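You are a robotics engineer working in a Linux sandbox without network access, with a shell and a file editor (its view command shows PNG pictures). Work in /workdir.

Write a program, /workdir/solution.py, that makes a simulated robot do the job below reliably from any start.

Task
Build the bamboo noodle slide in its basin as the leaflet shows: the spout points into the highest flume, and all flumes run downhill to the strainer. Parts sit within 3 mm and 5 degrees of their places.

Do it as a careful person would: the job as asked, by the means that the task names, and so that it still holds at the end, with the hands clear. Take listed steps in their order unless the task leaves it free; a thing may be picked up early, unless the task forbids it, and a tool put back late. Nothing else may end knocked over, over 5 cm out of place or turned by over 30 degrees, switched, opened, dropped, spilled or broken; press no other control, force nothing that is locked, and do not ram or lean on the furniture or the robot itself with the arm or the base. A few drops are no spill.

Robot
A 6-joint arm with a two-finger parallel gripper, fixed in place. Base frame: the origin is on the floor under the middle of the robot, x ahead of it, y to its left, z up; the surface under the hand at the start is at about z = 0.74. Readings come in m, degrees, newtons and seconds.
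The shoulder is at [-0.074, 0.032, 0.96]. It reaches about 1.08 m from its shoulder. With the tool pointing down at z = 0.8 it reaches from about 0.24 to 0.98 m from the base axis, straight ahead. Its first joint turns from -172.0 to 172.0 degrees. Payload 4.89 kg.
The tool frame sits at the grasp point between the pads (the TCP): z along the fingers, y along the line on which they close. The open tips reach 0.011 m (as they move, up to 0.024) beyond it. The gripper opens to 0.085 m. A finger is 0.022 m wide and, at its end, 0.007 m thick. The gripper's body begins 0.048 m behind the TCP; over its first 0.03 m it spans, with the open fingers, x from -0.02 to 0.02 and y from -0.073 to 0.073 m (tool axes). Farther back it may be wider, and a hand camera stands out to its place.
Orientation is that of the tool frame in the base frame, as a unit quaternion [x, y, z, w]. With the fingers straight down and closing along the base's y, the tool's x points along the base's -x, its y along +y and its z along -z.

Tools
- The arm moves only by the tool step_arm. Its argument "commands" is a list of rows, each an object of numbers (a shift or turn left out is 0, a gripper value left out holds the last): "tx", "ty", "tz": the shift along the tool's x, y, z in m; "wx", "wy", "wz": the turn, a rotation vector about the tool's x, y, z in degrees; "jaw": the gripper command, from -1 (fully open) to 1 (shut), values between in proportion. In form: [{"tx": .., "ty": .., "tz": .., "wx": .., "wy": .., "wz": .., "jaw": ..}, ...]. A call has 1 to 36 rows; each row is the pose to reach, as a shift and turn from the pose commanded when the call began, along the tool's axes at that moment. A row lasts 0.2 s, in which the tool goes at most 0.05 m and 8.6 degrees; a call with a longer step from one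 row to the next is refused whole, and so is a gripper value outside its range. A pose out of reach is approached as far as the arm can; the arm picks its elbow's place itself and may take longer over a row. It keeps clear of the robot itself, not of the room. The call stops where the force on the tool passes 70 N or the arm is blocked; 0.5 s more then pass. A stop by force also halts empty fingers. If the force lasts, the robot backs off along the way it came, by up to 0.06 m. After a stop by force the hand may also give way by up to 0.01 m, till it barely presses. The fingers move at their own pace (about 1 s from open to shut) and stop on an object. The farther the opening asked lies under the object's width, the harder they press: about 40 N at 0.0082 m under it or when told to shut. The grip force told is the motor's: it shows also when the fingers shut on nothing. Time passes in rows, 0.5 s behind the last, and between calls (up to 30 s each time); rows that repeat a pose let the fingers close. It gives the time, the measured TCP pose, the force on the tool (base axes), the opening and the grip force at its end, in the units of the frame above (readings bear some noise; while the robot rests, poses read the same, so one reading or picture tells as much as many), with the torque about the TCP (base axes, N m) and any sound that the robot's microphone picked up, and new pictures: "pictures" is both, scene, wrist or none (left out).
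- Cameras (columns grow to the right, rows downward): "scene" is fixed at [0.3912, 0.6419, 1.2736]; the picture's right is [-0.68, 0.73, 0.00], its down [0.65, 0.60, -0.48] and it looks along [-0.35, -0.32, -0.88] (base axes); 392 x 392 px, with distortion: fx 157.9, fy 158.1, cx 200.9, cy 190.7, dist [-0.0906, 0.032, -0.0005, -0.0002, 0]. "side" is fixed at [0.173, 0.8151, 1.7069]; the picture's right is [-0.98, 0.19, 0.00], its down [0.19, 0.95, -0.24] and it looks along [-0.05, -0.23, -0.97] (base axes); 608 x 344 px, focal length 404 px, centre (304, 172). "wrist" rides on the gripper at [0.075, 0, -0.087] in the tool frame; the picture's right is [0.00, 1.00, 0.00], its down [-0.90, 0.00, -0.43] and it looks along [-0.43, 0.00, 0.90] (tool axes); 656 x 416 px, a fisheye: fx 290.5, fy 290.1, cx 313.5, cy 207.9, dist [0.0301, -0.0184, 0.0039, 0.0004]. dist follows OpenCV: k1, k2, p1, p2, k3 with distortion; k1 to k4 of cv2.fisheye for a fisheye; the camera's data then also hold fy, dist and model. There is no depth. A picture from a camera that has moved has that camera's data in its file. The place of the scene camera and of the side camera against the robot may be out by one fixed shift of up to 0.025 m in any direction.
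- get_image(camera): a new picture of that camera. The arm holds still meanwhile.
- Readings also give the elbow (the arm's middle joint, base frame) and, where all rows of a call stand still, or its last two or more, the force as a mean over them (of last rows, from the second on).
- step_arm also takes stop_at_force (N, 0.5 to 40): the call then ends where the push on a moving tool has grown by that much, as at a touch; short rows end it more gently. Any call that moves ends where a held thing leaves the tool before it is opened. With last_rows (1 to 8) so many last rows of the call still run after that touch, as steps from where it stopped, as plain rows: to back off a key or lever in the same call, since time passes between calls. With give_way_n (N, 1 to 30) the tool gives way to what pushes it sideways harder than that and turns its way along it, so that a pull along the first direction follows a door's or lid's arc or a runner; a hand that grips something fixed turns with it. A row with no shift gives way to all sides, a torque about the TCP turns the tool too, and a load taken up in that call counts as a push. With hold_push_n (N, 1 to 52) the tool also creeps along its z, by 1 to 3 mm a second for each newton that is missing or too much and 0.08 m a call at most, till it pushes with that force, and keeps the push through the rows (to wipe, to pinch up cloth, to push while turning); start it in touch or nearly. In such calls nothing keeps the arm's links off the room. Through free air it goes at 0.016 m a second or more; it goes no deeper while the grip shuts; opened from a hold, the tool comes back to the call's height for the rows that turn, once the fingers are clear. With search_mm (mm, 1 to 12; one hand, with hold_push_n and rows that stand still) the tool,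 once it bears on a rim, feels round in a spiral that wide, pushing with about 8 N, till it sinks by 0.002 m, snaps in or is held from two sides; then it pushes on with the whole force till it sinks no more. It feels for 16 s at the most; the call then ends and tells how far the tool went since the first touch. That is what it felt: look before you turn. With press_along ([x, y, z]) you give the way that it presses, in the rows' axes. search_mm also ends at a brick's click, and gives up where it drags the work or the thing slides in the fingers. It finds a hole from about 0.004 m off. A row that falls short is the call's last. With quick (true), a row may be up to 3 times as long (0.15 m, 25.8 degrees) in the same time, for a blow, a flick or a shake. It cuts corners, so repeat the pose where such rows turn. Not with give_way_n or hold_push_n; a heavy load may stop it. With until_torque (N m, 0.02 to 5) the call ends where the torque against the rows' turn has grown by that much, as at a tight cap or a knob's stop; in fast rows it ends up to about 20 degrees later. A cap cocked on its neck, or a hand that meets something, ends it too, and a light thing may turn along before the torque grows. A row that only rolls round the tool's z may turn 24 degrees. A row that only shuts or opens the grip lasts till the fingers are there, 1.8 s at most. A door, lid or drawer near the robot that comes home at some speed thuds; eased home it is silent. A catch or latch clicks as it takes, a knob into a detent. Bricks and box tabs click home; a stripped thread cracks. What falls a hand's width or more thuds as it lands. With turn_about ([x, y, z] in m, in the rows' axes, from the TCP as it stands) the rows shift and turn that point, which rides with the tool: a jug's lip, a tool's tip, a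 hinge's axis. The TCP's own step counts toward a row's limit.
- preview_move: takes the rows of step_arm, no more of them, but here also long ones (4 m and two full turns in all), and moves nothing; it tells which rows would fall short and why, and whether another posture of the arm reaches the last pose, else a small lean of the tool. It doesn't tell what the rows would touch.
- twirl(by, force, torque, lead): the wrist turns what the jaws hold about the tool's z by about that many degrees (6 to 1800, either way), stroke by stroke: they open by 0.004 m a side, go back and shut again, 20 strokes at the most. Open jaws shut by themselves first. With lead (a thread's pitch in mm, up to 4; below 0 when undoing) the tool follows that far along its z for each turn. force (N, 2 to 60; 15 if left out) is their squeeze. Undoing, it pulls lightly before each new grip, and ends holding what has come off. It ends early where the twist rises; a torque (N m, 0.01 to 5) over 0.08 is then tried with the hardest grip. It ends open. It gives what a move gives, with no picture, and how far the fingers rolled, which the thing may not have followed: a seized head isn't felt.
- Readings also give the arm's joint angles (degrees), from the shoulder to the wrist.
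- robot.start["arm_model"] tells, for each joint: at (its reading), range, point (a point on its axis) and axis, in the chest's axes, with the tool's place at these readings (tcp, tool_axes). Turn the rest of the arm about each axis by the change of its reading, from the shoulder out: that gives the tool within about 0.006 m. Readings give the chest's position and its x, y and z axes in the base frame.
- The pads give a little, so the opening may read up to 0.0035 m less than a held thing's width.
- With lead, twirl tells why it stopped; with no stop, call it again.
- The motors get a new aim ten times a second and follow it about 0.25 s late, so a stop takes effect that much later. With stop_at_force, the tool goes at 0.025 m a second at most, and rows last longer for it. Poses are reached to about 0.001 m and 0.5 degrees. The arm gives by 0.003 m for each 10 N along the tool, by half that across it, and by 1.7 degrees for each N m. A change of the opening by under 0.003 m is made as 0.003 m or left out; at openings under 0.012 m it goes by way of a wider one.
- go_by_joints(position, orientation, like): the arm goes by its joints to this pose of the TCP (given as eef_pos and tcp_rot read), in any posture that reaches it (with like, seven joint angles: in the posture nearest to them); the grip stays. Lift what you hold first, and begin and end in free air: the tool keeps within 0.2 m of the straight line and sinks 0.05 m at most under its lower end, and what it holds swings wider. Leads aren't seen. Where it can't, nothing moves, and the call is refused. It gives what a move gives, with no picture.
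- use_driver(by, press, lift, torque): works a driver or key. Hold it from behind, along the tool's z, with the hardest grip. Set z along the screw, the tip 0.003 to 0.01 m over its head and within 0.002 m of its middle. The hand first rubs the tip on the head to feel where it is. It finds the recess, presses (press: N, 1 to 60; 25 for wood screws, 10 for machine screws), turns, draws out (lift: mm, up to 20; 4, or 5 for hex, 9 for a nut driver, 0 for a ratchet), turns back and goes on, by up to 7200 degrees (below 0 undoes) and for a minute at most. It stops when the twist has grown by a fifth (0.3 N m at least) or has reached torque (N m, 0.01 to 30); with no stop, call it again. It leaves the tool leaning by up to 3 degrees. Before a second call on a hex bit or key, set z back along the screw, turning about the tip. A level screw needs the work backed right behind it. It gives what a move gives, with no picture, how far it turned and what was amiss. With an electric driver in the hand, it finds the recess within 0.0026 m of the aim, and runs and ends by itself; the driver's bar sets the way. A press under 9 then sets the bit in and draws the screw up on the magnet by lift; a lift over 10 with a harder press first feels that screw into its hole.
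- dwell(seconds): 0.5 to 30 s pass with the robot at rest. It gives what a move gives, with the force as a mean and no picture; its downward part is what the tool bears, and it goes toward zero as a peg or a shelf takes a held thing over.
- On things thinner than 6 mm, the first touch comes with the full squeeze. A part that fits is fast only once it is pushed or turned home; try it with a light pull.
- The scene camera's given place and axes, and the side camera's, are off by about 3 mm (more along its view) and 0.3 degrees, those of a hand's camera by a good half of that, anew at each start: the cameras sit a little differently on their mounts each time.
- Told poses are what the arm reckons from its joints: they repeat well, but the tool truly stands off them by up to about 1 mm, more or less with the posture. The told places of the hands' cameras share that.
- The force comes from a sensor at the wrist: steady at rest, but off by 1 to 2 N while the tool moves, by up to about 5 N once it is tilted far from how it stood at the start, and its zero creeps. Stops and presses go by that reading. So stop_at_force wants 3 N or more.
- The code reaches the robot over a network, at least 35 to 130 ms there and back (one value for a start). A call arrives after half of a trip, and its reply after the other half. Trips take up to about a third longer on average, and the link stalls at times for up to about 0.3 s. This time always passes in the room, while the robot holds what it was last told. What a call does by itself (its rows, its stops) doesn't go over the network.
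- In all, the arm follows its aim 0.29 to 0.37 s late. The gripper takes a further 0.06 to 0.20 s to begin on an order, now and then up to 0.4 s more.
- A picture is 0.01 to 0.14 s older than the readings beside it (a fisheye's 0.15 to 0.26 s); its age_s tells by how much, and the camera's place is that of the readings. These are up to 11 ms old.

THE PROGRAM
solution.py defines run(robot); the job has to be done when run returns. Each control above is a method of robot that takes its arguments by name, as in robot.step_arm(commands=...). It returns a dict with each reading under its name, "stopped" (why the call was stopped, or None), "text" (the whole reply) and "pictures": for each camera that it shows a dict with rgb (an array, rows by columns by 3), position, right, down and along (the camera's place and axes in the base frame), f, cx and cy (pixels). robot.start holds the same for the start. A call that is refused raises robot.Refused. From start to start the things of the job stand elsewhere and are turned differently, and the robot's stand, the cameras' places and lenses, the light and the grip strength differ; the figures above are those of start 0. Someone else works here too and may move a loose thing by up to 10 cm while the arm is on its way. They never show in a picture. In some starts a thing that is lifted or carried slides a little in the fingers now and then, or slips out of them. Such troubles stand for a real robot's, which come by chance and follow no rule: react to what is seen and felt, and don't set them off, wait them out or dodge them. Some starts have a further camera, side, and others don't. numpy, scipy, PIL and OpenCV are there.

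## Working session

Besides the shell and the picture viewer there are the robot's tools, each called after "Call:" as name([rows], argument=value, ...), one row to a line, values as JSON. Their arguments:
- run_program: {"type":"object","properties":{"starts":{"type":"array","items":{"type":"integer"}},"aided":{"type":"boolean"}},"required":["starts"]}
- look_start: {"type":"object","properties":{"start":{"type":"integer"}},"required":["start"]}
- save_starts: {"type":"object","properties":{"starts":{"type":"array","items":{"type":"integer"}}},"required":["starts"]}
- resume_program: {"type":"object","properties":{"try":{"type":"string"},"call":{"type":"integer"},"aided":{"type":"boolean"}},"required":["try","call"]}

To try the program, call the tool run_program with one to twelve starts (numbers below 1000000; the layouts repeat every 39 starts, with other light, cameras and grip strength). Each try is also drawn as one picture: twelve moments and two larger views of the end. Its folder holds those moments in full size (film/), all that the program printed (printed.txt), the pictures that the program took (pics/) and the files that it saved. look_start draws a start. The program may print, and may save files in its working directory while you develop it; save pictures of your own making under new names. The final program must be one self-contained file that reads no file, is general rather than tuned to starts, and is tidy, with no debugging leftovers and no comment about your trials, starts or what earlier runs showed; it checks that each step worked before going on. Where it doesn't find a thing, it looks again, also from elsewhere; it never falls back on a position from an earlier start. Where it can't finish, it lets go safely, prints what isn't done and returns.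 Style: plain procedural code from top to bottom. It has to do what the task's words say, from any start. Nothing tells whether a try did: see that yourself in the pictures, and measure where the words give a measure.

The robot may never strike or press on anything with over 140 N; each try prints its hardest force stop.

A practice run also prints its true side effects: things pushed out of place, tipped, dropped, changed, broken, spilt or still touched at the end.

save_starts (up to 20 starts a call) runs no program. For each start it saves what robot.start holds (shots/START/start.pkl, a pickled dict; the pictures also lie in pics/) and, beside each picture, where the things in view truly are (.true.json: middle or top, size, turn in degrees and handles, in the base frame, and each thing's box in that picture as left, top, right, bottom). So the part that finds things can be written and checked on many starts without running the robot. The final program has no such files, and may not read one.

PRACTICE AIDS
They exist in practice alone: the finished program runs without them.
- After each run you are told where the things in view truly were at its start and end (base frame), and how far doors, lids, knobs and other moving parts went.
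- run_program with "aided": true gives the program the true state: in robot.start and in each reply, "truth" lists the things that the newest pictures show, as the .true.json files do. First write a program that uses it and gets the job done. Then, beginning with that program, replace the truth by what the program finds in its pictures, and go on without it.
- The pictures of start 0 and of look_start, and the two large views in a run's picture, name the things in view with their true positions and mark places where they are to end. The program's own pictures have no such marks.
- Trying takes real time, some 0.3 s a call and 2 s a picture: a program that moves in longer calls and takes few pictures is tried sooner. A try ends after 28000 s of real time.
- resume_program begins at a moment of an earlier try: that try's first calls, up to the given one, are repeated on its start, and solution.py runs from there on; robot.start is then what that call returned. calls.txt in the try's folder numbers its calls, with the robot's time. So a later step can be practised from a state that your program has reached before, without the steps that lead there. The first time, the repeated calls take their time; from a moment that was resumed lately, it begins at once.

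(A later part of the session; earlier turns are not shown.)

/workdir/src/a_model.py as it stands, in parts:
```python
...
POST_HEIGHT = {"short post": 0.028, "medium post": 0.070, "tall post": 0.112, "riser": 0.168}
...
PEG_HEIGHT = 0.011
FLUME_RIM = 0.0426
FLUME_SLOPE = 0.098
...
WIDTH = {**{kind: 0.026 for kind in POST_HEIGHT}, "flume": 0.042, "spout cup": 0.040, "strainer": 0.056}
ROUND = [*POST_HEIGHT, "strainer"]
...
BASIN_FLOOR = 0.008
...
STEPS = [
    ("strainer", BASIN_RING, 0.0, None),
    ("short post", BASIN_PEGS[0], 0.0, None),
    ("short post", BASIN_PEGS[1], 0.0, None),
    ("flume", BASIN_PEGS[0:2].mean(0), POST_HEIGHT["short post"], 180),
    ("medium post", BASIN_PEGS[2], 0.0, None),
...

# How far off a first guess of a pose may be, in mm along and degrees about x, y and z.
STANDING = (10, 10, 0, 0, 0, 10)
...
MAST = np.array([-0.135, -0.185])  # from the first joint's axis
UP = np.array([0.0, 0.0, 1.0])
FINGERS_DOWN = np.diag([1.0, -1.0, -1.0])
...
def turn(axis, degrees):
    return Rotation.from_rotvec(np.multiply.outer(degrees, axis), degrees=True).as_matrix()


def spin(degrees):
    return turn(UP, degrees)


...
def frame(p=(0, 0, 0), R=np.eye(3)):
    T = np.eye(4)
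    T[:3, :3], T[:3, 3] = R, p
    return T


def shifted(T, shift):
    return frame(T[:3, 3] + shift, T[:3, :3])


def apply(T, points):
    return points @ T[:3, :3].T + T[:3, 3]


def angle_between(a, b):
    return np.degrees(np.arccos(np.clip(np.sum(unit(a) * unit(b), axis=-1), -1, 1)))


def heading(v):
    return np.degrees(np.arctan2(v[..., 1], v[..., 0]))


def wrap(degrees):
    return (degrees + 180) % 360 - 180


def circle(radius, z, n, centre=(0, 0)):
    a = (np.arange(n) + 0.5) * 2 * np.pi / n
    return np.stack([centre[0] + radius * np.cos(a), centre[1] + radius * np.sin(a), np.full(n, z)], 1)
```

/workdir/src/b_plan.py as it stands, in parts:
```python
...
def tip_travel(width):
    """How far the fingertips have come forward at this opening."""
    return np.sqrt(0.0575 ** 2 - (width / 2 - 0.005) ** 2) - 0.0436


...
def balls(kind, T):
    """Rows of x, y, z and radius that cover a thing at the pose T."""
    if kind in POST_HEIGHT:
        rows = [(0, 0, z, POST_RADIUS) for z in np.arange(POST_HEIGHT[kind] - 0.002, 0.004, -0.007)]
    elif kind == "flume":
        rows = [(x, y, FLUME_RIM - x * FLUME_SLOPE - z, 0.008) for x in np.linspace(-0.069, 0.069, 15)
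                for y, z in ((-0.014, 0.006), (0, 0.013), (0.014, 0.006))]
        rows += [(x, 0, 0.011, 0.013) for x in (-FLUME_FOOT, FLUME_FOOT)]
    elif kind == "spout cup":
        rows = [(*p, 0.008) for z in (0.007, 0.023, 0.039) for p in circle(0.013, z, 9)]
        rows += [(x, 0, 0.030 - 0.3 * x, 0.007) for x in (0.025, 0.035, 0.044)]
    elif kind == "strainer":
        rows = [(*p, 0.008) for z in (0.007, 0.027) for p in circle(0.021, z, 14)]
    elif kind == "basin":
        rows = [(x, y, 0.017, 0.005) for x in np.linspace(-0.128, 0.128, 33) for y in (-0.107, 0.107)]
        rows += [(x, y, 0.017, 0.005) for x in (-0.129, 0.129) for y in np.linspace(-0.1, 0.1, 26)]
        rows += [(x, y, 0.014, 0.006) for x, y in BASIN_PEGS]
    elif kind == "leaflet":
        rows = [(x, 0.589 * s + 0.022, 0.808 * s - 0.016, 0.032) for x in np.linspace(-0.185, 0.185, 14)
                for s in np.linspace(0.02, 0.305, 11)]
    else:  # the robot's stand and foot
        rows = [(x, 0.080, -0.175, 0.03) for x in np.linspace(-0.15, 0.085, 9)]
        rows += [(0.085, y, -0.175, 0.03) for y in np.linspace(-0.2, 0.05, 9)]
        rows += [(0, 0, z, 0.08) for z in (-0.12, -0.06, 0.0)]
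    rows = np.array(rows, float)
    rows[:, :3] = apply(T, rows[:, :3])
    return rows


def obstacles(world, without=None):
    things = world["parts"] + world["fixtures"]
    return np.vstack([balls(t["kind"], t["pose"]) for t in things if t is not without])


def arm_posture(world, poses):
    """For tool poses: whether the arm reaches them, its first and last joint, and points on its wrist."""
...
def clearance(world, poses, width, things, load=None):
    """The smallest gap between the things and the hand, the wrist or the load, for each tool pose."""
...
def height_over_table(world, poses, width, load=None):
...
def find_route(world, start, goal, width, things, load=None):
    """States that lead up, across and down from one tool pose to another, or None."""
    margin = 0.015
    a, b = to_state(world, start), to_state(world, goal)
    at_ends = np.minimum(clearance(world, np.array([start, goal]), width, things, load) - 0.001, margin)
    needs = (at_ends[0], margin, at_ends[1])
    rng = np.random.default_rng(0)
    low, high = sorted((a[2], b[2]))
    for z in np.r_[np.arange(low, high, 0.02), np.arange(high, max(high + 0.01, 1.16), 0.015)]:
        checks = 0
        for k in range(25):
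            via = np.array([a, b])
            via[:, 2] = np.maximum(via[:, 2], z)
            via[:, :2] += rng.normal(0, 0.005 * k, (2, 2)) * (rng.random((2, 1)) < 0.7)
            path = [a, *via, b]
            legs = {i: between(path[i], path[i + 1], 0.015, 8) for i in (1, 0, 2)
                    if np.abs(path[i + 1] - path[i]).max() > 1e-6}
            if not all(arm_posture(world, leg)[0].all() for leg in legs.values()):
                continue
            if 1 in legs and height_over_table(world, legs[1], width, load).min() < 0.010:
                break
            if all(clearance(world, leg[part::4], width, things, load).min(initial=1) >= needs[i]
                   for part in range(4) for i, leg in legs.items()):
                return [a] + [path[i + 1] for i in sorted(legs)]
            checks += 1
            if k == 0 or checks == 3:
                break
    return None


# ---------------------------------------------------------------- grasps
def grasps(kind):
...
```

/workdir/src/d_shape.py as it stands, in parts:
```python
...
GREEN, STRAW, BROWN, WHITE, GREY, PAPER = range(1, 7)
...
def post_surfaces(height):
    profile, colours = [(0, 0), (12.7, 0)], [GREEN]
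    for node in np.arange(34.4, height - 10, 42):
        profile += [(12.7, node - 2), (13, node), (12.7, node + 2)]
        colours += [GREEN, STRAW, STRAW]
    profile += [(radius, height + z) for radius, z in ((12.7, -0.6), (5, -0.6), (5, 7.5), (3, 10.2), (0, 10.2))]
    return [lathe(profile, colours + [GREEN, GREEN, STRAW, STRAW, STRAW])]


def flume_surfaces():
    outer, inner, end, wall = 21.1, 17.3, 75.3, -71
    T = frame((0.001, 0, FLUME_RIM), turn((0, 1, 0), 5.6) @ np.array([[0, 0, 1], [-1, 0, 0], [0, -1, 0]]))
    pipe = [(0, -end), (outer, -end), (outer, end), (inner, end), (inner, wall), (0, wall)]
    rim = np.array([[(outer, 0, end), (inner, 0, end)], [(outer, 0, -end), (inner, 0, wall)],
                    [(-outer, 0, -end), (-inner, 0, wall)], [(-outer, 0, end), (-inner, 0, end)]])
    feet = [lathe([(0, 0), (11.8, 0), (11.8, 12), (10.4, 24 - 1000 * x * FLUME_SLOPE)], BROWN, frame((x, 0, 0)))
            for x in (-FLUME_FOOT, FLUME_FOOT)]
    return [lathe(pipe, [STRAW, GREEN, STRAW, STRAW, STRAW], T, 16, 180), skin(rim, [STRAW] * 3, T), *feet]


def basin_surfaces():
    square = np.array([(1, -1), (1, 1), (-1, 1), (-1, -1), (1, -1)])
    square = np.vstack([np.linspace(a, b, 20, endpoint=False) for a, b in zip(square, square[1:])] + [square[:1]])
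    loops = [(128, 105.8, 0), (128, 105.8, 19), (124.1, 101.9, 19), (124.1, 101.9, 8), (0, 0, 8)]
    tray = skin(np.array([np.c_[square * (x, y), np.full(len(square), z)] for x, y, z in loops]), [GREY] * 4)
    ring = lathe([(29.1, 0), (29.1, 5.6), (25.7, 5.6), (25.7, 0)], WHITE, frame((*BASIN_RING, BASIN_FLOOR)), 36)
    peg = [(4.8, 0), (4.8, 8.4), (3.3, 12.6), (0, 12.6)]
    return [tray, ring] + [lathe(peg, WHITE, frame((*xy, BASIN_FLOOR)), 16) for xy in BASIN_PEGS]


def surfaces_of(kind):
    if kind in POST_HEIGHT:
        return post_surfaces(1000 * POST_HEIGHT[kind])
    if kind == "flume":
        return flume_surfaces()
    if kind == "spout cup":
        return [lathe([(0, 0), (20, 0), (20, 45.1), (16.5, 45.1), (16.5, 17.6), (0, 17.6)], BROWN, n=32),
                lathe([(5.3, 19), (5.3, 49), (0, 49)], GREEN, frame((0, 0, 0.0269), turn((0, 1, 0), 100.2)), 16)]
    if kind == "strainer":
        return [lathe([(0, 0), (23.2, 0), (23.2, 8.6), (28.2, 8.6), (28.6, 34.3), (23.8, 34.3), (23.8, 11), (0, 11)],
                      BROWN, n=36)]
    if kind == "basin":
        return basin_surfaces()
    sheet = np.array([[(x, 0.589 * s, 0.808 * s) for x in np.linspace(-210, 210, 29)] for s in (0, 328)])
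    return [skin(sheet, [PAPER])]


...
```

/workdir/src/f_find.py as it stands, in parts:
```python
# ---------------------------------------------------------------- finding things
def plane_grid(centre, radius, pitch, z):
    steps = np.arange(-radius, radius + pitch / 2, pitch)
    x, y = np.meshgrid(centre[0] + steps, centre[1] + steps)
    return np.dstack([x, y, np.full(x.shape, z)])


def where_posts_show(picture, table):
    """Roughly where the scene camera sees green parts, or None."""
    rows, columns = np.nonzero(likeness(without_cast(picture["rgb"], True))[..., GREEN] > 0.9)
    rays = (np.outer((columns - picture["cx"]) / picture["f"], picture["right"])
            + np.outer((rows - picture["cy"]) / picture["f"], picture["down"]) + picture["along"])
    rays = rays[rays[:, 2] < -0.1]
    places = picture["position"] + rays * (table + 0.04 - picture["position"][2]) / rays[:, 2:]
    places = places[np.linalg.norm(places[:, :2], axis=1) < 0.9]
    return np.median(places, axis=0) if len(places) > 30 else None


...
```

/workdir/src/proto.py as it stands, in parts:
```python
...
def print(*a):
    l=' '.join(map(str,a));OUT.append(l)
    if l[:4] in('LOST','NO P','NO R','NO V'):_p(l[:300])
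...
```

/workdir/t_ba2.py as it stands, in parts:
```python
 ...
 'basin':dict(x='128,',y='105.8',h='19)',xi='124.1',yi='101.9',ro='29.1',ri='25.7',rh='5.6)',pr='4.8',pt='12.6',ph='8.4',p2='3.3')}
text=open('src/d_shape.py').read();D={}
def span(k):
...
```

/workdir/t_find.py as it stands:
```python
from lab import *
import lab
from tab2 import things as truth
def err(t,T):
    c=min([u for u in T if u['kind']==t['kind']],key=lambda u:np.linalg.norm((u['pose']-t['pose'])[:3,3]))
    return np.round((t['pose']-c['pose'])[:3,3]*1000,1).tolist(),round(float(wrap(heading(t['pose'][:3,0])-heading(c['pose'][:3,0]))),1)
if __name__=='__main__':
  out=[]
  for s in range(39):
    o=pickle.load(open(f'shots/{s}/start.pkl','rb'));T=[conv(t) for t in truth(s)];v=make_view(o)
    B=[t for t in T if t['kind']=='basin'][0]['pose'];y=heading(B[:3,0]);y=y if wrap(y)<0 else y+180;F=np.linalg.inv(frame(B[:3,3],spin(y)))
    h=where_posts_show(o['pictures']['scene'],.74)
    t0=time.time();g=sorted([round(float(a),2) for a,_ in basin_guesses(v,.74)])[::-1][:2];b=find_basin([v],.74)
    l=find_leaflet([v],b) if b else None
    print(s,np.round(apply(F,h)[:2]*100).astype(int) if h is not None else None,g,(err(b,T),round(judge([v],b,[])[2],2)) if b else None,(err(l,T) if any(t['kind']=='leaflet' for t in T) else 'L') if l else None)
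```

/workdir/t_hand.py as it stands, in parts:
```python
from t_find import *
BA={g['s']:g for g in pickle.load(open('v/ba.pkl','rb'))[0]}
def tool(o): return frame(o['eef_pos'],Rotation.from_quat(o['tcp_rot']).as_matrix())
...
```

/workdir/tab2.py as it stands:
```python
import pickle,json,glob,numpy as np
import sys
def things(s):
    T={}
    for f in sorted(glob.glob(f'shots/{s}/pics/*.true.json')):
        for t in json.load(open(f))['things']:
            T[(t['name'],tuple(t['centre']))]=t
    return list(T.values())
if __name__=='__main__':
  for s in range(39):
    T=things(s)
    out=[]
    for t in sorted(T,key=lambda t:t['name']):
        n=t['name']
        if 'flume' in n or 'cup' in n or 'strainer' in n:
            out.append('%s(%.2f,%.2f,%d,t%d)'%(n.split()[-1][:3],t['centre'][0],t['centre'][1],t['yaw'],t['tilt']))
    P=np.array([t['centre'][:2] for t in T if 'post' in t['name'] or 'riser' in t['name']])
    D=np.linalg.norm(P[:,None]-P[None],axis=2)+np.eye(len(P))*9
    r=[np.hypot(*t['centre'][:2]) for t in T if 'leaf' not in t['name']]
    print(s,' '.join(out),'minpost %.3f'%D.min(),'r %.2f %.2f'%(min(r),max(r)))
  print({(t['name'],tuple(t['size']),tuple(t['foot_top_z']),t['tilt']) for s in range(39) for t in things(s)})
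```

```bash
cd /workdir && df -h . | tail -1 && python - <<'E'
import re
s=open('src/d_shape.py').read()
def rep(a,b):
    global s
    assert a in s,a
    s=s.replace(a,b)
rep('''[(0, 0), (12.7, 0)], [GREEN]''','''[(0, 0), (13, 0)], [GREEN]''')
rep('np.arange(34.4, height - 10, 42)','np.arange(34.8, height - 10, 42)')
rep('[(12.7, node - 2), (13, node), (12.7, node + 2)]','[(13, node - 2), (13.9, node), (13, node + 2)]')
rep('((12.7, -0.6), (5, -0.6), (5, 7.5), (3, 10.2), (0, 10.2))','((13, 0), (5, 0), (5, 8.2), (3, 10.8), (0, 10.8))')
rep('21.1, 17.3, 75.3, -71','21.1, 17.4, 75.6, -71.5')
rep('frame((0.001, 0, FLUME_RIM)','frame((0.0012, 0, FLUME_RIM)')
rep('(11.8, 0), (11.8, 12)','(11.9, 0), (11.9, 12)')
rep('[(128, 105.8, 0), (128, 105.8, 19), (124.1, 101.9, 19), (124.1, 101.9, 8), (0, 0, 8)]','[(128.1, 105.6, 0), (128.1, 105.6, 19.5), (124.5, 102.2, 19.5), (124.5, 102.2, 8), (0, 0, 8)]')
rep('[(29.1, 0), (29.1, 5.6), (25.7, 5.6), (25.7, 0)]','[(28.9, 0), (28.9, 5.9), (25.8, 5.9), (25.8, 0)]')
rep('[(4.8, 0), (4.8, 8.4), (3.3, 12.6), (0, 12.6)]','[(4.6, 0), (4.6, 9.1), (3, 13.3), (0, 13.3)]')
rep('(20, 45.1), (16.5, 45.1), (16.5, 17.6), (0, 17.6)','(20, 45.6), (16.7, 45.6), (16.7, 17.9), (0, 17.9)')
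rep('[(5.3, 19), (5.3, 49), (0, 49)], GREEN, frame((0, 0, 0.0269), turn((0, 1, 0), 100.2))','[(5.4, 19), (5.4, 49), (0, 49)], GREEN, frame((0, 0, 0.0272), turn((0, 1, 0), 100))')
rep('(23.2, 0), (23.2, 8.6), (28.2, 8.6), (28.6, 34.3), (23.8, 34.3), (23.8, 11)','(22.9, 0), (22.9, 8.2), (27.9, 8.2), (28.6, 34.6), (24, 34.6), (24, 11)')
open('src/d_shape.py','w').write(s)
s=open('src/a_model.py').read()
rep('FLUME_RIM = 0.0426','FLUME_RIM = 0.0429')
open('src/a_model.py','w').write(s)
E
sed -i "s#v/ba.pkl#v/ba2.pkl#" t_hand.py; python t_hand.py 0 14 2>&1 | cut -c1-200
```

```text
/dev/vda        252G  2.0G   80G   3% /
0 strain pre 0.99 0.98 slide [-0.3 -0.4  1.3 -0.  -0.1 -0. ] foot [-0.2 -0.4  1.3] sd [0.2 0.2 0.2] 0.99 0.88 ([-0.5, -0.4, 0.1], [0.04, 0.08, 0.03], 0.72)
0 short  pre 0.88 0.88 slide [ 0.1  0.1  0.1 -0.  -0.6  0. ] foot [0.4 0.1 0.1] sd [0.6 0.8 0.5] 0.87 0.78 ([0.3, -0.3, 0.1], [0.07, 0.09, 0.05], 0.85)
0 short  pre 0.63 0.61 slide [-0.4 -0.3  0.3 -0.  -0.   0. ] foot [-0.4 -0.3  0.3] sd [0.5 1.1 0.7] 0.78 0.70 ([-0.8, -0.3, -0.0], [0.07, 0.08, 0.06], 0.76)
0 flume pre 0.98 0.92 slide [ 0.7 -1.8  0.1 -0.  -0.2 -0.1] foot [ 0.9 -1.8  0.1] sd [0.3 0.3 0.4] 0.98 0.88 ([0.1, -0.2, 0.2], [0.08, 0.19, 0.07], 0.93)
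0 medium pre 0.91 0.88 slide [-0.1 -0.1  0.8  0.  -0.1  0. ] foot [-0.  -0.   0.8] sd [0.2 0.6 0.3] 0.90 0.77 ([0.6, 0.2, 0.2], [0.41, 0.23, 0.19], 0.68)
0 medium pre 0.94 0.98 slide [ 0.  -0.8 -0.   0.2  0.1  0. ] foot [-0.1 -0.5 -0. ] sd [0.4 0.5 0.3] 0.95 0.86 ([0.0, -0.4, 0.1], [0.15, 0.07, 0.07], 0.79)
0 flume pre 0.99 0.96 slide [ 1.4  0.2  0.3 -0.  -0.3 -0.2] foot [1.6 0.2 0.3] sd [0.  0.3 0.3] 0.94 0.78 ([0.3, 0.7, 0.1], [0.07, 0.15, 0.06], 0.65)
0 tall p pre 0.92 0.88 slide [ 1.  -0.8  0.1 -0.3 -0.  -0. ] foot [ 1.  -1.3  0.1] sd [0.5 0.4 0.2] 0.86 0.85 ([0.2, 0.2, 0.6], [0.08, 0.16, 0.1], 0.64)
0 tall p pre 0.90 0.93 slide [ 0.1  0.1  0.1  0.   0.  -0. ] foot [0.1 0.2 0.1] sd [0.5 0.7 0.2] 0.81 0.85 ([2.4, 0.3, -1.1], [0.13, 0.24, 0.15], 0.53)
0 flume pre 0.98 0.95 slide [ 0.9 -0.5  0.7 -0.  -0.   0. ] foot [ 0.9 -0.5  0.7] sd [0.  0.3 0.3] 0.98 0.77 ([0.5, 0.9, 0.1], [0.24, 0.1, 0.1], 0.68)
0 riser pre 0.90 0.81 slide [ 0.3  2.   0.1 -0.  -0.  -0. ] foot [0.4 1.9 0.1] sd [0.5 0.7 0.4] 0.77 0.83 ([0.3, 2.1, 0.0], [0.36, 0.17, 0.19], 0.65)
0 spout  pre 0.92 0.98 slide [ 0.1 -0.3  0.9 -0.1 -0.5 -0. ] foot [ 0.5 -0.4  0.9] sd [0.2 0.4 0.2] 0.91 0.78 ([3.8, 0.3, 0.1], [0.17, 0.19, 0.11], 0.79)
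14 strain pre 0.98 0.99 slide [ 0.1  1.3 -0.5  0.1  0.2  0. ] foot [ 0.   1.4 -0.5] sd [0.2 0.2 0.2] 0.99 0.81 ([0.2, 0.3, 0.0], [0.08, 0.07, 0.06], 0.67)
14 short  pre 0.91 0.97 slide [ 0.2 -0.2  0.6  0.  -0.2 -0. ] foot [ 0.3 -0.2  0.6] sd [0.6 0.9 0.6] 0.88 0.68 ([0.2, 0.2, 0.1], [0.06, 0.07, 0.05], 0.41)
14 short  pre 0.94 0.97 slide [ 0.2  1.6  0.4  0.1 -0.1 -0. ] foot [0.2 1.7 0.4] sd [0.5 1.  0.7] 0.80 0.66 ([0.2, 0.1, 0.1], [0.09, 0.1, 0.06], 0.5)
14 flume pre 0.97 0.94 slide [-0.5  0.5 -1.3 -0.   3.8  0.2] foot [-3.7  0.4 -1.2] sd [0.3 0.4 0.4] 0.97 0.85 ([-0.4, -2.2, -0.8], [0.29, 0.3, 0.11], 0.51)
14 medium pre 0.63 0.55 slide [ 0.3 -1.   0.8  0.  -0.1  0. ] foot [ 0.5 -1.   0.8] sd [0.5 1.1 1.1] 0.65 0.36 ([0.1, -1.1, 0.1], [0.11, 0.12, 0.06], 0.7)
14 medium pre 0.90 0.91 slide [-0.3  0.5  0.5 -0.2  0.1 -0. ] foot [-0.5  0.2  0.5] sd [0.4 0.9 0.3] 0.84 0.73 ([0.1, -0.3, -0.0], [0.16, 0.14, 0.08], 0.78)
14 flume pre 0.96 0.94 slide [ 1.   1.3 -0.3  0.  -0.3 -0.2] foot [ 1.3  1.3 -0.3] sd [0.2 0.3 0.4] 0.96 0.85 ([0.0, -0.9, 0.0], [0.13, 0.12, 0.07], 0.77)
14 tall p pre 0.91 0.92 slide [-1.3  2.2 -2.4  0.1 -0.4 -0. ] foot [-0.6  2.4 -2.4] sd [0.5 0.7 0.2] 0.80 0.82 ([-0.6, -0.5, -0.2], [0.17, 0.16, 0.08], 0.73)
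14 tall p pre 0.79 0.80 slide [-0.3  0.8  0.4 -0.4 -0.  -0. ] foot [-0.3  0.1  0.4] sd [0.5 0.6 0.2] 0.85 0.84 ([-0.1, -0.3, -0.1], [0.09, 0.1, 0.06], 0.86)
14 flume pre 0.98 0.98 slide [-1.2 -0.1 -1.2  0.2 -6.6  2.4] foot [ 3.9 -0.4 -2.6] sd [0.3 0.5 0.5] 0.92 0.97 ([1.1, 0.4, 0.1], [0.21, 0.17, 0.12], 0.8)
14 riser pre 0.90 0.85 slide [ 0.1  1.   0.2 -0.3  0.1  0. ] foot [-0.1  0.1  0.2] sd [0.4 0.5 0.2] 0.85 0.86 ([2.9, -0.4, 0.1], [0.15, 0.16, 0.1], 0.82)
14 spout  pre 0.91 0.95 slide [ 0.4 -0.8 -0.4  0.2 -2.2  0.4] foot [ 2.  -0.7 -0.4] sd [0.2 0.2 0.2] 0.94 0.92 ([0.0, -1.0, 0.0], [0.31, 0.28, 0.17], 0.63)
```

```bash
cd /workdir && cp -r src v/src_before_exec && python - <<'E'
s=open('src/b_plan.py').read()
def rep(a,b):
    global s
    assert a in s,a
    s=s.replace(a,b)
rep('''                for s in np.linspace(0.02, 0.305, 11)]
''','''                for s in np.linspace(0.02, 0.305, 11)]
        rows += [(0, 50.193, 0.2, 50)]  # the wall that it leans on
''')
rep('''def obstacles(world, without=None):
    things = world["parts"] + world["fixtures"]
    return np.vstack([balls(t["kind"], t["pose"]) for t in things if t is not without])
''','''def things_but(world, *left_out):
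    """The known things, without some."""
    things = [world["basin"], world["leaflet"], *world["parts"]]
    return [thing for thing in things if thing and not any(thing is other for other in left_out)]


def obstacles(world, without=None):
    rows = [balls(thing["kind"], thing["pose"]) for thing in things_but(world, without)]
    return np.vstack([balls("stand", frame(world["shoulder"])), *rows])
''')
rep('''    low, high = sorted((a[2], b[2]))
    for z in np.r_[np.arange(low, high, 0.02), np.arange(high, max(high + 0.01, 1.16), 0.015)]:
''','''    low, high = sorted((a[2], b[2]))
    heights = np.r_[np.arange(low, high, 0.02), np.arange(high, max(high + 0.01, 1.16), 0.015)]
    if load is None:  # an empty hand goes over all parts, should one have been moved
        heights = sorted(heights, key=lambda z: max(z - world["table"] - 0.23, 9 * (world["table"] + 0.23 - z)))
    for z in heights:
''')
i=s.index('# ---------------------------------------------------------------- grasps')
s=s[:i]+'''# ---------------------------------------------------------------- grasps and plans
@functools.cache
def grasps(kind):
    """Tool poses in the frame of a part, the width that each grips, and how awkward each is."""
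    around, leans, rolls, shifts = range(0, 360, 10), (0, 12, -12, 24, -24), (0,), [(0, 0)]
    if kind in POST_HEIGHT:
        height, leans = max(POST_HEIGHT[kind] - 0.014, 0.025), leans + (36, -36)
        shifts += [(0, 0.008)] if kind != "short post" else []
    elif kind == "flume":
        height, around, rolls = FLUME_RIM + 0.003, (0, 180), (0, 8, -8)
        shifts += [(x, -x * FLUME_SLOPE) for x in (0.015, -0.015, 0.03, -0.03)]
    elif kind == "spout cup":
        height, around = 0.038, (0, 180, 20, -20, 160, -160, 40, -40, 140, -140)
    else:
        height = 0.032
    yaw, lean, roll, x, z = np.array([(y, l, r, *s) for y in around for l in leans for r in rolls for s in shifts]).T
    holds = np.tile(np.eye(4), (len(yaw), 1, 1))
    holds[:, :3, :3] = spin(yaw) @ turn((0, 1, 0), lean) @ turn((1, 0, 0), roll) @ FINGERS_DOWN
    pads = tip_travel(WIDTH[kind]) - 0.008
    holds[:, :3, 3] = np.stack([x, 0 * x, height + z], 1) - pads * holds[:, :3, 2]
    spout_hidden = (kind == "spout cup") * (np.abs(wrap(yaw)) > 90)
    return holds, WIDTH[kind], 0.15 * np.abs(lean) + 0.5 * np.abs(roll) + 150 * np.hypot(x, z) + 4 * spout_hidden


def step_pose(world, step):
    _, xy, z, yaw = STEPS[step]
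    return world["basin"]["pose"] @ frame((*xy, BASIN_FLOOR + z), spin(yaw or 0))


def alike(kind, pose):
    """The poses in which an upright part looks the same as in this one."""
    return np.array([pose @ frame(R=spin(yaw)) for yaw in (range(0, 360, 15) if kind in ROUND else [0])])


def room_above(world, poses, width, things):
    """The smallest gap on the way straight down to each tool pose; negative where the arm can't go."""
    gaps = np.full(len(poses), 0.04)
    for height in (0, HOVER, HOVER / 2):
        live = np.flatnonzero(gaps > 0)
        raised = poses[live] + frame(height * UP) - np.eye(4)
        good = arm_posture(world, raised)[0] & (height_over_table(world, raised, width) > 0.003)
        gaps[live[~good]] = -1
        gaps[live[good]] = np.minimum(gaps[live[good]], clearance(world, raised[good], width, things))
    return gaps


def best_goal(world, goals, hold, width, things, tool):
    """The goal that leaves the hand most room and turns it least from a tool pose, and its merit; or None."""
    places = goals @ hold
    room = room_above(world, places, width + RELEASE, things)
    turning = np.abs(arm_posture(world, places)[2] - arm_posture(world, tool[None])[2])
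    merits = np.where(room > 0.002, 1000 * np.minimum(room, 0.008) - 0.01 * turning, -np.inf)
    return (goals[np.argmax(merits)], merits.max()) if room.max() > 0.002 else None


def plan_transfer(world, part, goals):
    """The best way to hold a part so as to take it and set it down at one of the goals, or None."""
    things = obstacles(world, part)
    holds, width, awkward = grasps(part["kind"])
    picks = part["pose"] @ holds
    gaps = room_above(world, picks, width + APPROACH, things)
    merits = 1000 * np.minimum(gaps, 0.010) - awkward - 0.005 * np.abs(arm_posture(world, picks)[2])
    plans = []
    for i in [i for i in np.argsort(-merits) if gaps[i] > 0.002]:
        best = best_goal(world, goals, holds[i], width, things, picks[i])
        if best:
            plans.append({"part": part, "hold": holds[i], "width": width, "goals": goals, "goal": best[0],
                          "merit": merits[i] + best[1]})
        if len(plans) == 30:
            break
    for plan in sorted(plans, key=lambda plan: -plan["merit"]):
        pick, place = part["pose"] @ plan["hold"], plan["goal"] @ plan["hold"]
        load = balls(part["kind"], np.linalg.inv(plan["hold"]))
        if (find_route(world, shifted(pick, LIFT * UP), shifted(place, SIGHT * UP), width, things, load)
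                and find_route(world, world["tool"], shifted(pick, HOVER * UP), width + APPROACH, obstacles(world))):
            return plan
    return None


def gap_between(a, b):
    """The smallest gap between two sets of balls."""
    return (np.linalg.norm(a[:, None, :3] - b[:, :3], axis=2) - a[:, 3:] - b[:, 3]).min()


def plan_step(world, step):
    """The best plan that brings a loose part straight to the place of a step, or None."""
    kind, pose = STEPS[step][0], step_pose(world, step)
    space = np.vstack([balls(kind, shifted(pose, z * UP)) for z in (0, SIGHT / 2, SIGHT)])
    loose = [part for part in world["parts"] if part["step"] is None]
    in_the_way = [part for part in loose if gap_between(space, balls(part["kind"], part["pose"])) < 0.002]
    plans = [plan_transfer(world, part, alike(kind, pose)) for part in loose
             if part["kind"] == kind and all(other is part for other in in_the_way)]
    plans = [{**plan, "step": step} for plan in plans if plan]
    return max(plans, key=lambda plan: plan["merit"], default=None)


def free_places(world, part):
    """Upright poses for a part on the table, where the kit lay; those with most room around come first."""
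    things = obstacles(world, part)
    things = things[things[:, 2] - things[:, 3] < world["table"] + 0.2]
    from_table = np.linalg.inv(world["basin"]["pose"])
    ranked = []
    for cell in plane_grid(world["basin"]["pose"][:3, 3], 0.36, 0.03, world["table"]).reshape(-1, 3):
        if np.all(np.abs(apply(from_table, cell)[:2]) < (0.15, 0.13)):
            continue
        for yaw in [0] if part["kind"] in ROUND else range(0, 360, 30):
            pose = frame(cell, spin(yaw))
            space = balls(part["kind"], pose)
            if all(cv2.pointPolygonTest(world["kit area"], point, False) > 0 for point in space[::3, :2].tolist()):
                ranked.append((min(gap_between(space[::2], things), 0.05)
                               - 0.05 * np.linalg.norm(cell - part["pose"][:3, 3]), pose))
    return [pose for merit, pose in sorted(ranked, key=lambda entry: -entry[0]) if merit > 0]


def covered(world, part):
    """Whether another part sits on this one."""
    return part["step"] is not None and any(other["step"] == RESTS_UNDER.get(part["step"], -1) for other in world["parts"])


def plan_detour(world, step):
    """A plan to set a part aside, the step's own or one in its way, after which the step can be done; or None."""
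    kind = STEPS[step][0]
    wanted = [part for part in world["parts"] if part["kind"] == kind and part["step"] is None]
    spots = [part["pose"][:3, 3] for part in wanted] + [step_pose(world, step)[:3, 3]]
    movable = [part for part in world["parts"] if (part["step"] is None or part["step"] > step) and not covered(world, part)]
    for part in sorted(movable, key=lambda part: np.linalg.norm(spots - part["pose"][:3, 3], axis=1).min()):
        others = [other for other in world["parts"] if other is not part]
        if not any(part is other for other in wanted) and not plan_step({**world, "parts": others}, step):
            continue
        for pose in free_places(world, part)[:30]:
            plan = plan_transfer(world, part, alike(part["kind"], pose))
            if plan and plan_step({**world, "parts": others + [{**part, "pose": pose, "step": None}]}, step):
                return {**plan, "step": None}
    return None
'''
open('src/b_plan.py','w').write(s)

s=open('src/a_model.py').read()
rep('''# How far off a first''','''RESTS_UNDER = {1: 3, 2: 3, 4: 6, 5: 6, 7: 9, 8: 9, 10: 11}

# How far off a first''')
rep('''UP = np.array''','''APPROACH, RELEASE = 0.016, 0.010  # how much wider than a part the fingers open
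HOVER, LIFT, SIGHT, NEAR = 0.055, 0.018, 0.035, 0.016  # heights over a grasp or a place
UP = np.array''')
rep('''def circle(''','''def plane_grid(centre, radius, pitch, z):
    steps = np.arange(-radius, radius + pitch / 2, pitch)
    x, y = np.meshgrid(centre[0] + steps, centre[1] + steps)
    return np.dstack([x, y, np.full(x.shape, z)])


def circle(''')
open('src/a_model.py','w').write(s)
s=open('src/f_find.py').read()
i=s.index('def plane_grid');j=s.index('def where_posts')
s=s[:i]+s[j:]
open('src/f_find.py','w').write(s)
E
cat > t_plan.py <<'E'
import sys,time
for f in('a_model','b_plan'): exec(open(f'src/{f}.py').read())
from tab2 import things as truth
NAMES={'short':'short post','medium':'medium post','tall':'tall post','riser':'riser','flume':'flume','cup':'spout cup','strainer':'strainer','basin':'basin','leaflet':'leaflet'}
def conv(t):
    k=[v for n,v in NAMES.items() if n in t['name']][0]
    R=spin(t['yaw']);p=np.array(t['centre']);p[2]=t['foot_top_z'][0]
    if k=='spout cup':p=p-R[:,0]*.0145
    if k=='leaflet':p=p-R[:,1]*.0965
    return dict(kind=k,pose=frame(p,R),step=None)
def mkworld(T):
    T=[conv(t) for t in T]
    w=dict(shoulder=np.array([.06,0,.96]),table=.74)
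    w['basin']=[t for t in T if t['kind']=='basin'][0]
    w['parts']=[t for t in T if t['kind'] in WIDTH]
    L=[t for t in T if t['kind']=='leaflet']
    B=w['basin']['pose'];y=heading(B[:3,0]);y=y if wrap(y)<0 else y+180
    if not L: L=[dict(kind='leaflet',pose=frame(B[:3,3]+spin(y)[:,1]*.135,spin(y)))]
    w['leaflet']=L[0];w['tool']=frame(B[:3,3]+UP*.3,spin(y-90)@FINGERS_DOWN)
    w['kit area']=cv2.convexHull(np.vstack([balls(t['kind'],t['pose'])[:,:2] for t in w['parts']+[w['basin']]]).astype(np.float32))
    return w
def play(w):
    out=[]
    for i,(k,_,_,yaw) in enumerate(STEPS):
        for n in range(4):
            c=plan_step(w,i) or plan_detour(w,i)
            if not c:
                out.append(k+' FAIL');return out
            p=c['part'];lean=round(angle_between(-(p['pose']@c['hold'])[:3,2],UP));p['pose']=c['goal'];p['step']=c['step'];w['tool']=shifted(c['goal']@c['hold'],UP*HOVER)
            if c['step'] is None: out.append('[aside %s]'%p['kind'])
            else: out.append('%d'%c['merit']+('/%d'%lean if lean else ''));break
    return out
if __name__=='__main__':
  for s in map(int,sys.argv[1:]) if sys.argv[1:] else range(39):
    w=mkworld(truth(s));t0=time.time()
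    print(s,' '.join(play(w)),'%.0fs'%(time.time()-t0),flush=True)
E
(OMP_NUM_THREADS=1 timeout 560 python t_plan.py $(seq 0 2 38) > v/p0.txt 2>&1 &  OMP_NUM_THREADS=1 timeout 560 python t_plan.py $(seq 1 2 38) > v/p1.txt 2>&1; wait); cat v/p0.txt v/p1.txt | sort -n
```

```text
0 17 17 14/12 16 12/12 17 9 14 17 16 17 17 5s
1 17 17 11/24 16 14 16/12 15 14 17 15 17 17 5s
2 17 14/24 [aside tall post] 15 16 14 15/12 17 14 17 16 17 17 6s
3 17 14/24 9/24 16 14 17 17 14 17 12/8 17 16 5s
4 17 17 17 16 14 13/24 17 14 13/24 16 16/12 16 5s
5 17 17 16 16 14 17 16 14 17 flume FAIL 6s
6 17 17 7/24 16 14 17 13/8 14 17 16 17 15 5s
7 17 17 17 16 14 17 17 14 14/24 16 17 17 5s
8 17 17 17 17 14 16 17 14 17 16 17 16 5s
9 17 17 15/12 17 14 17 17 14 17 16 17 8/24 5s
10 17 17 16 17 14 17 15 14 17 16 17 17 5s
11 17 17 17 16 14 17 17 14 17 16 17 17 5s
12 17 17 11/24 16 12 11/36 17 14 17 16 17 17 5s
13 17 17 15/12 16 14 17 17 14 17 16 17 15/12 5s
14 17 17 13/12 17 13/12 14/12 15 14 17 0/25 17 16 4s
15 17 17 17 16 14 17 17 14 17 13/24 17 16 5s
16 15/12 17 12/24 15 14 17 17 14 17 12/8 17 16 5s
17 17 17 10/12 16 14 7/24 17 14 17 16 17 17 5s
18 17 17 16 16 14 14 17 14 17 17 17 16 5s
19 17 17 17 16 14 15/12 17 14 17 16 17 16 5s
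20 17 17 17 16 14 17 17 14 17 16 17 17 5s
21 17 17 15/12 16 14 17 17 14 17 16 17 17 5s
22 17 17 15/12 16 14 17 17 14 16/12 17 17 17 5s
23 17 17 16 16 14 16 11 14 16 16 17 16 5s
24 17 17 17 16 13 17 17 14 17 15 17 15 6s
25 17 16 15/12 16 14 17 17 14 16 15 17 17 5s
26 17 16/12 13/12 16 14 14/24 17 14 17 16 17 15 5s
27 17 17 15/12 17 13 17 15 14 17 flume FAIL 6s
28 17 15/12 4/24 16 14 17 17 14 16 16 17 15 5s
29 17 14/12 [aside tall post] 5/24 16 14 16/12 15 14 17 11 17 17 5s
30 17 17 12 17 14 16/12 10/12 14 17 16 17 17 6s
31 17 17 17 16 14 17 17 14 17 16 17 17 5s
32 17 15/12 [aside medium post] 12 16 14 17 15 14 17 13 17 16 7s
33 15/12 16/12 14/12 17 14 17 15 14 17 12/8 17 17 5s
34 17 17 17 16 14 14/12 11 14 17 15 17 17 5s
35 17 17 [aside riser] 16 16 14 12 17 14 17 16 17 16 7s
36 17 17 17 16 14 17 17 14 17 16 17 15 6s
37 17 17 16 16 14 17 16 14 17 16 17 17 5s
38 17 17 16 16 14 17 13 14 17 16 17 16 5s
```

```bash
cd /workdir && cat > t_x.py <<'E'
from t_plan import *
for s in (5,27,14):
    w=mkworld(truth(s));L=np.linalg.inv(w['leaflet']['pose'])
    for p in w['parts']:
        if p['kind']!='flume':continue
        holds,width,awk=grasps('flume');picks=p['pose']@holds;th=obstacles(w,p)
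        g=room_above(w,picks,width+APPROACH,th);ok=arm_posture(w,picks)[0];c=clearance(w,picks,width+APPROACH,th)
        q=L@p['pose'];print(s,np.round(q[:3,3],3),round(heading(q[:3,0])),'r',np.round(np.hypot(*(p['pose'][:2,3]-(.06,0))),2),'n ok',ok.sum(),'best',np.round(g.max(),4),(g>.002).sum(),'c',np.round(c.max(),4),np.round(c[ok].max(),4))
E
python t_x.py
```

```text
5 [ 0.001 -0.305  0.   ] -3 r 0.58 n ok 82 best 0.0139 11 c 0.0139 0.0139
5 [-0.163 -0.125  0.   ] 90 r 0.76 n ok 150 best 0.0113 120 c 0.0113 0.0113
5 [-0.238 -0.109  0.   ] 81 r 0.83 n ok 150 best 0.0179 148 c 0.0179 0.0179
27 [ 0.029 -0.315  0.   ] 164 r 0.63 n ok 92 best 0.04 92 c 0.04 0.04
27 [-0.198 -0.167  0.   ] 85 r 0.86 n ok 150 best 0.031 150 c 0.031 0.031Traceback (most recent call last):
  File "/workdir/t_x.py", line 8, in <module>
    q=L@p['pose'];print(s,np.round(q[:3,3],3),round(heading(q[:3,0])),'r',np.round(np.hypot(*(p['pose'][:2,3]-(.06,0))),2),'n ok',ok.sum(),'best',np.round(g.max(),4),(g>.002).sum(),'c',np.round(c.max(),4),np.round(c[ok].max(),4))
                                                                                                                                                                                                                      ~~~~~~~~~^^
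    return umr_maximum(a, axis, None, out, keepdims, initial, where)
ValueError: zero-size array to reduction operation maximum which has no identity
```

```bash
cd /workdir && cat > t_x.py <<'E'
from t_plan import *
for s in (5,27,14):
    w=mkworld(truth(s));L=np.linalg.inv(w['leaflet']['pose'])
    for p in w['parts']:
        if p['kind']!='flume':continue
        holds,width,awk=grasps('flume');picks=p['pose']@holds;th=obstacles(w,p)
        g=room_above(w,picks,width+APPROACH,th);ok,_,last,_=arm_posture(w,picks);c=clearance(w,picks,width+APPROACH,th)
        q=L@p['pose'];print(s,np.round(q[:3,3],3),round(heading(q[:3,0])),np.round(p['pose'][:2,3],2),'r',np.round(np.hypot(*(p['pose'][:2,3]-(.06,0))),2),'n ok',ok.sum(),'best',np.round(g.max(),4),(g[:75]>.002).sum(),(g[75:]>.002).sum(),'last',np.round(last[[0,75]]))
    for st in (3,6,9):
        G=step_pose(w,st)@holds;ok,_,last,_=arm_posture(w,G);print('   step',st,ok[:75].sum(),ok[75:].sum(),np.round(last[[0,75]]))
E
python t_x.py
```

```text
5 [ 0.001 -0.305  0.   ] -3 [0.02 0.58] r 0.58 n ok 82 best 0.0139 8 3 last [ -8. 172.]
5 [-0.163 -0.125  0.   ] 90 [0.2  0.74] r 0.76 n ok 150 best 0.0113 60 60 last [-112.   68.]
5 [-0.238 -0.109  0.   ] 81 [0.21 0.82] r 0.83 n ok 150 best 0.0179 74 74 last [-102.   78.]
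   step 3 75 75 [-31. 149.]
   step 6 75 75 [-113.   67.]
   step 9 75 75 [158. -22.]
27 [ 0.029 -0.315  0.   ] 164 [0.   0.63] r 0.63 n ok 92 best 0.04 17 75 last [-170.   10.]
27 [-0.198 -0.167  0.   ] 85 [0.15 0.85] r 0.86 n ok 150 best 0.031 75 75 last [-99.  81.]
27 [-0.286 -0.101  0.   ] 86 [0.22 0.94] r 0.95 n ok 0 best -1.0 0 0 last [-103.   77.]
   step 3 68 75 [164. -16.]
   step 6 75 75 [  64. -116.]
   step 9 75 75 [-26. 154.]
14 [ 0.112 -0.304  0.   ] 0 [0.34 0.4 ] r 0.48 n ok 76 best 0.0265 68 0 last [ -5. 175.]
14 [-0.174 -0.096  0.   ] 89 [0.68 0.44] r 0.77 n ok 150 best 0.014 67 69 last [-108.   72.]
14 [-0.254 -0.122  0.   ] -90 [0.72 0.52] r 0.84 n ok 150 best 0.0194 68 68 last [  75. -105.]
   step 3 75 75 [-25. 155.]
   step 6 75 75 [-107.   73.]
   step 9 51 75 [166. -14.]
```

```bash
cd /workdir && cat > t_x.py <<'E'
from t_plan import *
w=mkworld(truth(5));print(play(w));L=np.linalg.inv(w['basin']['pose'])
for p in w['parts']:
    if p['step'] is None: print(p['kind'],np.round((L@p['pose'])[:3,3],3),round(heading((L@p['pose'])[:3,0])))
p=[p for p in w['parts'] if p['kind']=='flume' and p['step'] is None][0]
holds,width,awk=grasps('flume');picks=p['pose']@holds;ok,_,last,_=arm_posture(w,picks)
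for i in (0,15,30,45,60,75,90,105,120,135):
    print(i,ok[i],round(last[i]),[(t['kind'],t['step'],round(c*1000)) for t in things_but(w,p) for c in [clearance(w,picks[i:i+1],width+APPROACH,balls(t['kind'],t['pose']))[0]] if c<.004])
E
python t_x.py
```

```text
['17', '17', '16', '16', '14', '17', '16', '14', '17', 'flume FAIL']
flume [ 0.167 -0.019  0.   ] -91
riser [-0.247 -0.097  0.   ] -153
spout cup [0.188 0.181 0.   ] -80
0 True -112 [('flume', 6, -15)]
15 True -116 [('flume', 6, -15), ('flume', 3, 0)]
30 True -108 [('flume', 6, -14)]
45 True -121 [('flume', 6, -15), ('flume', 3, -8)]
60 True -106 [('flume', 6, -14)]
75 True 68 [('flume', 6, -15)]
90 True 72 [('flume', 6, -14)]
105 True 64 [('flume', 6, -15), ('flume', 3, 0)]
120 True 74 [('flume', 6, -14)]
135 True 59 [('flume', 6, -15), ('flume', 3, -8)]
```

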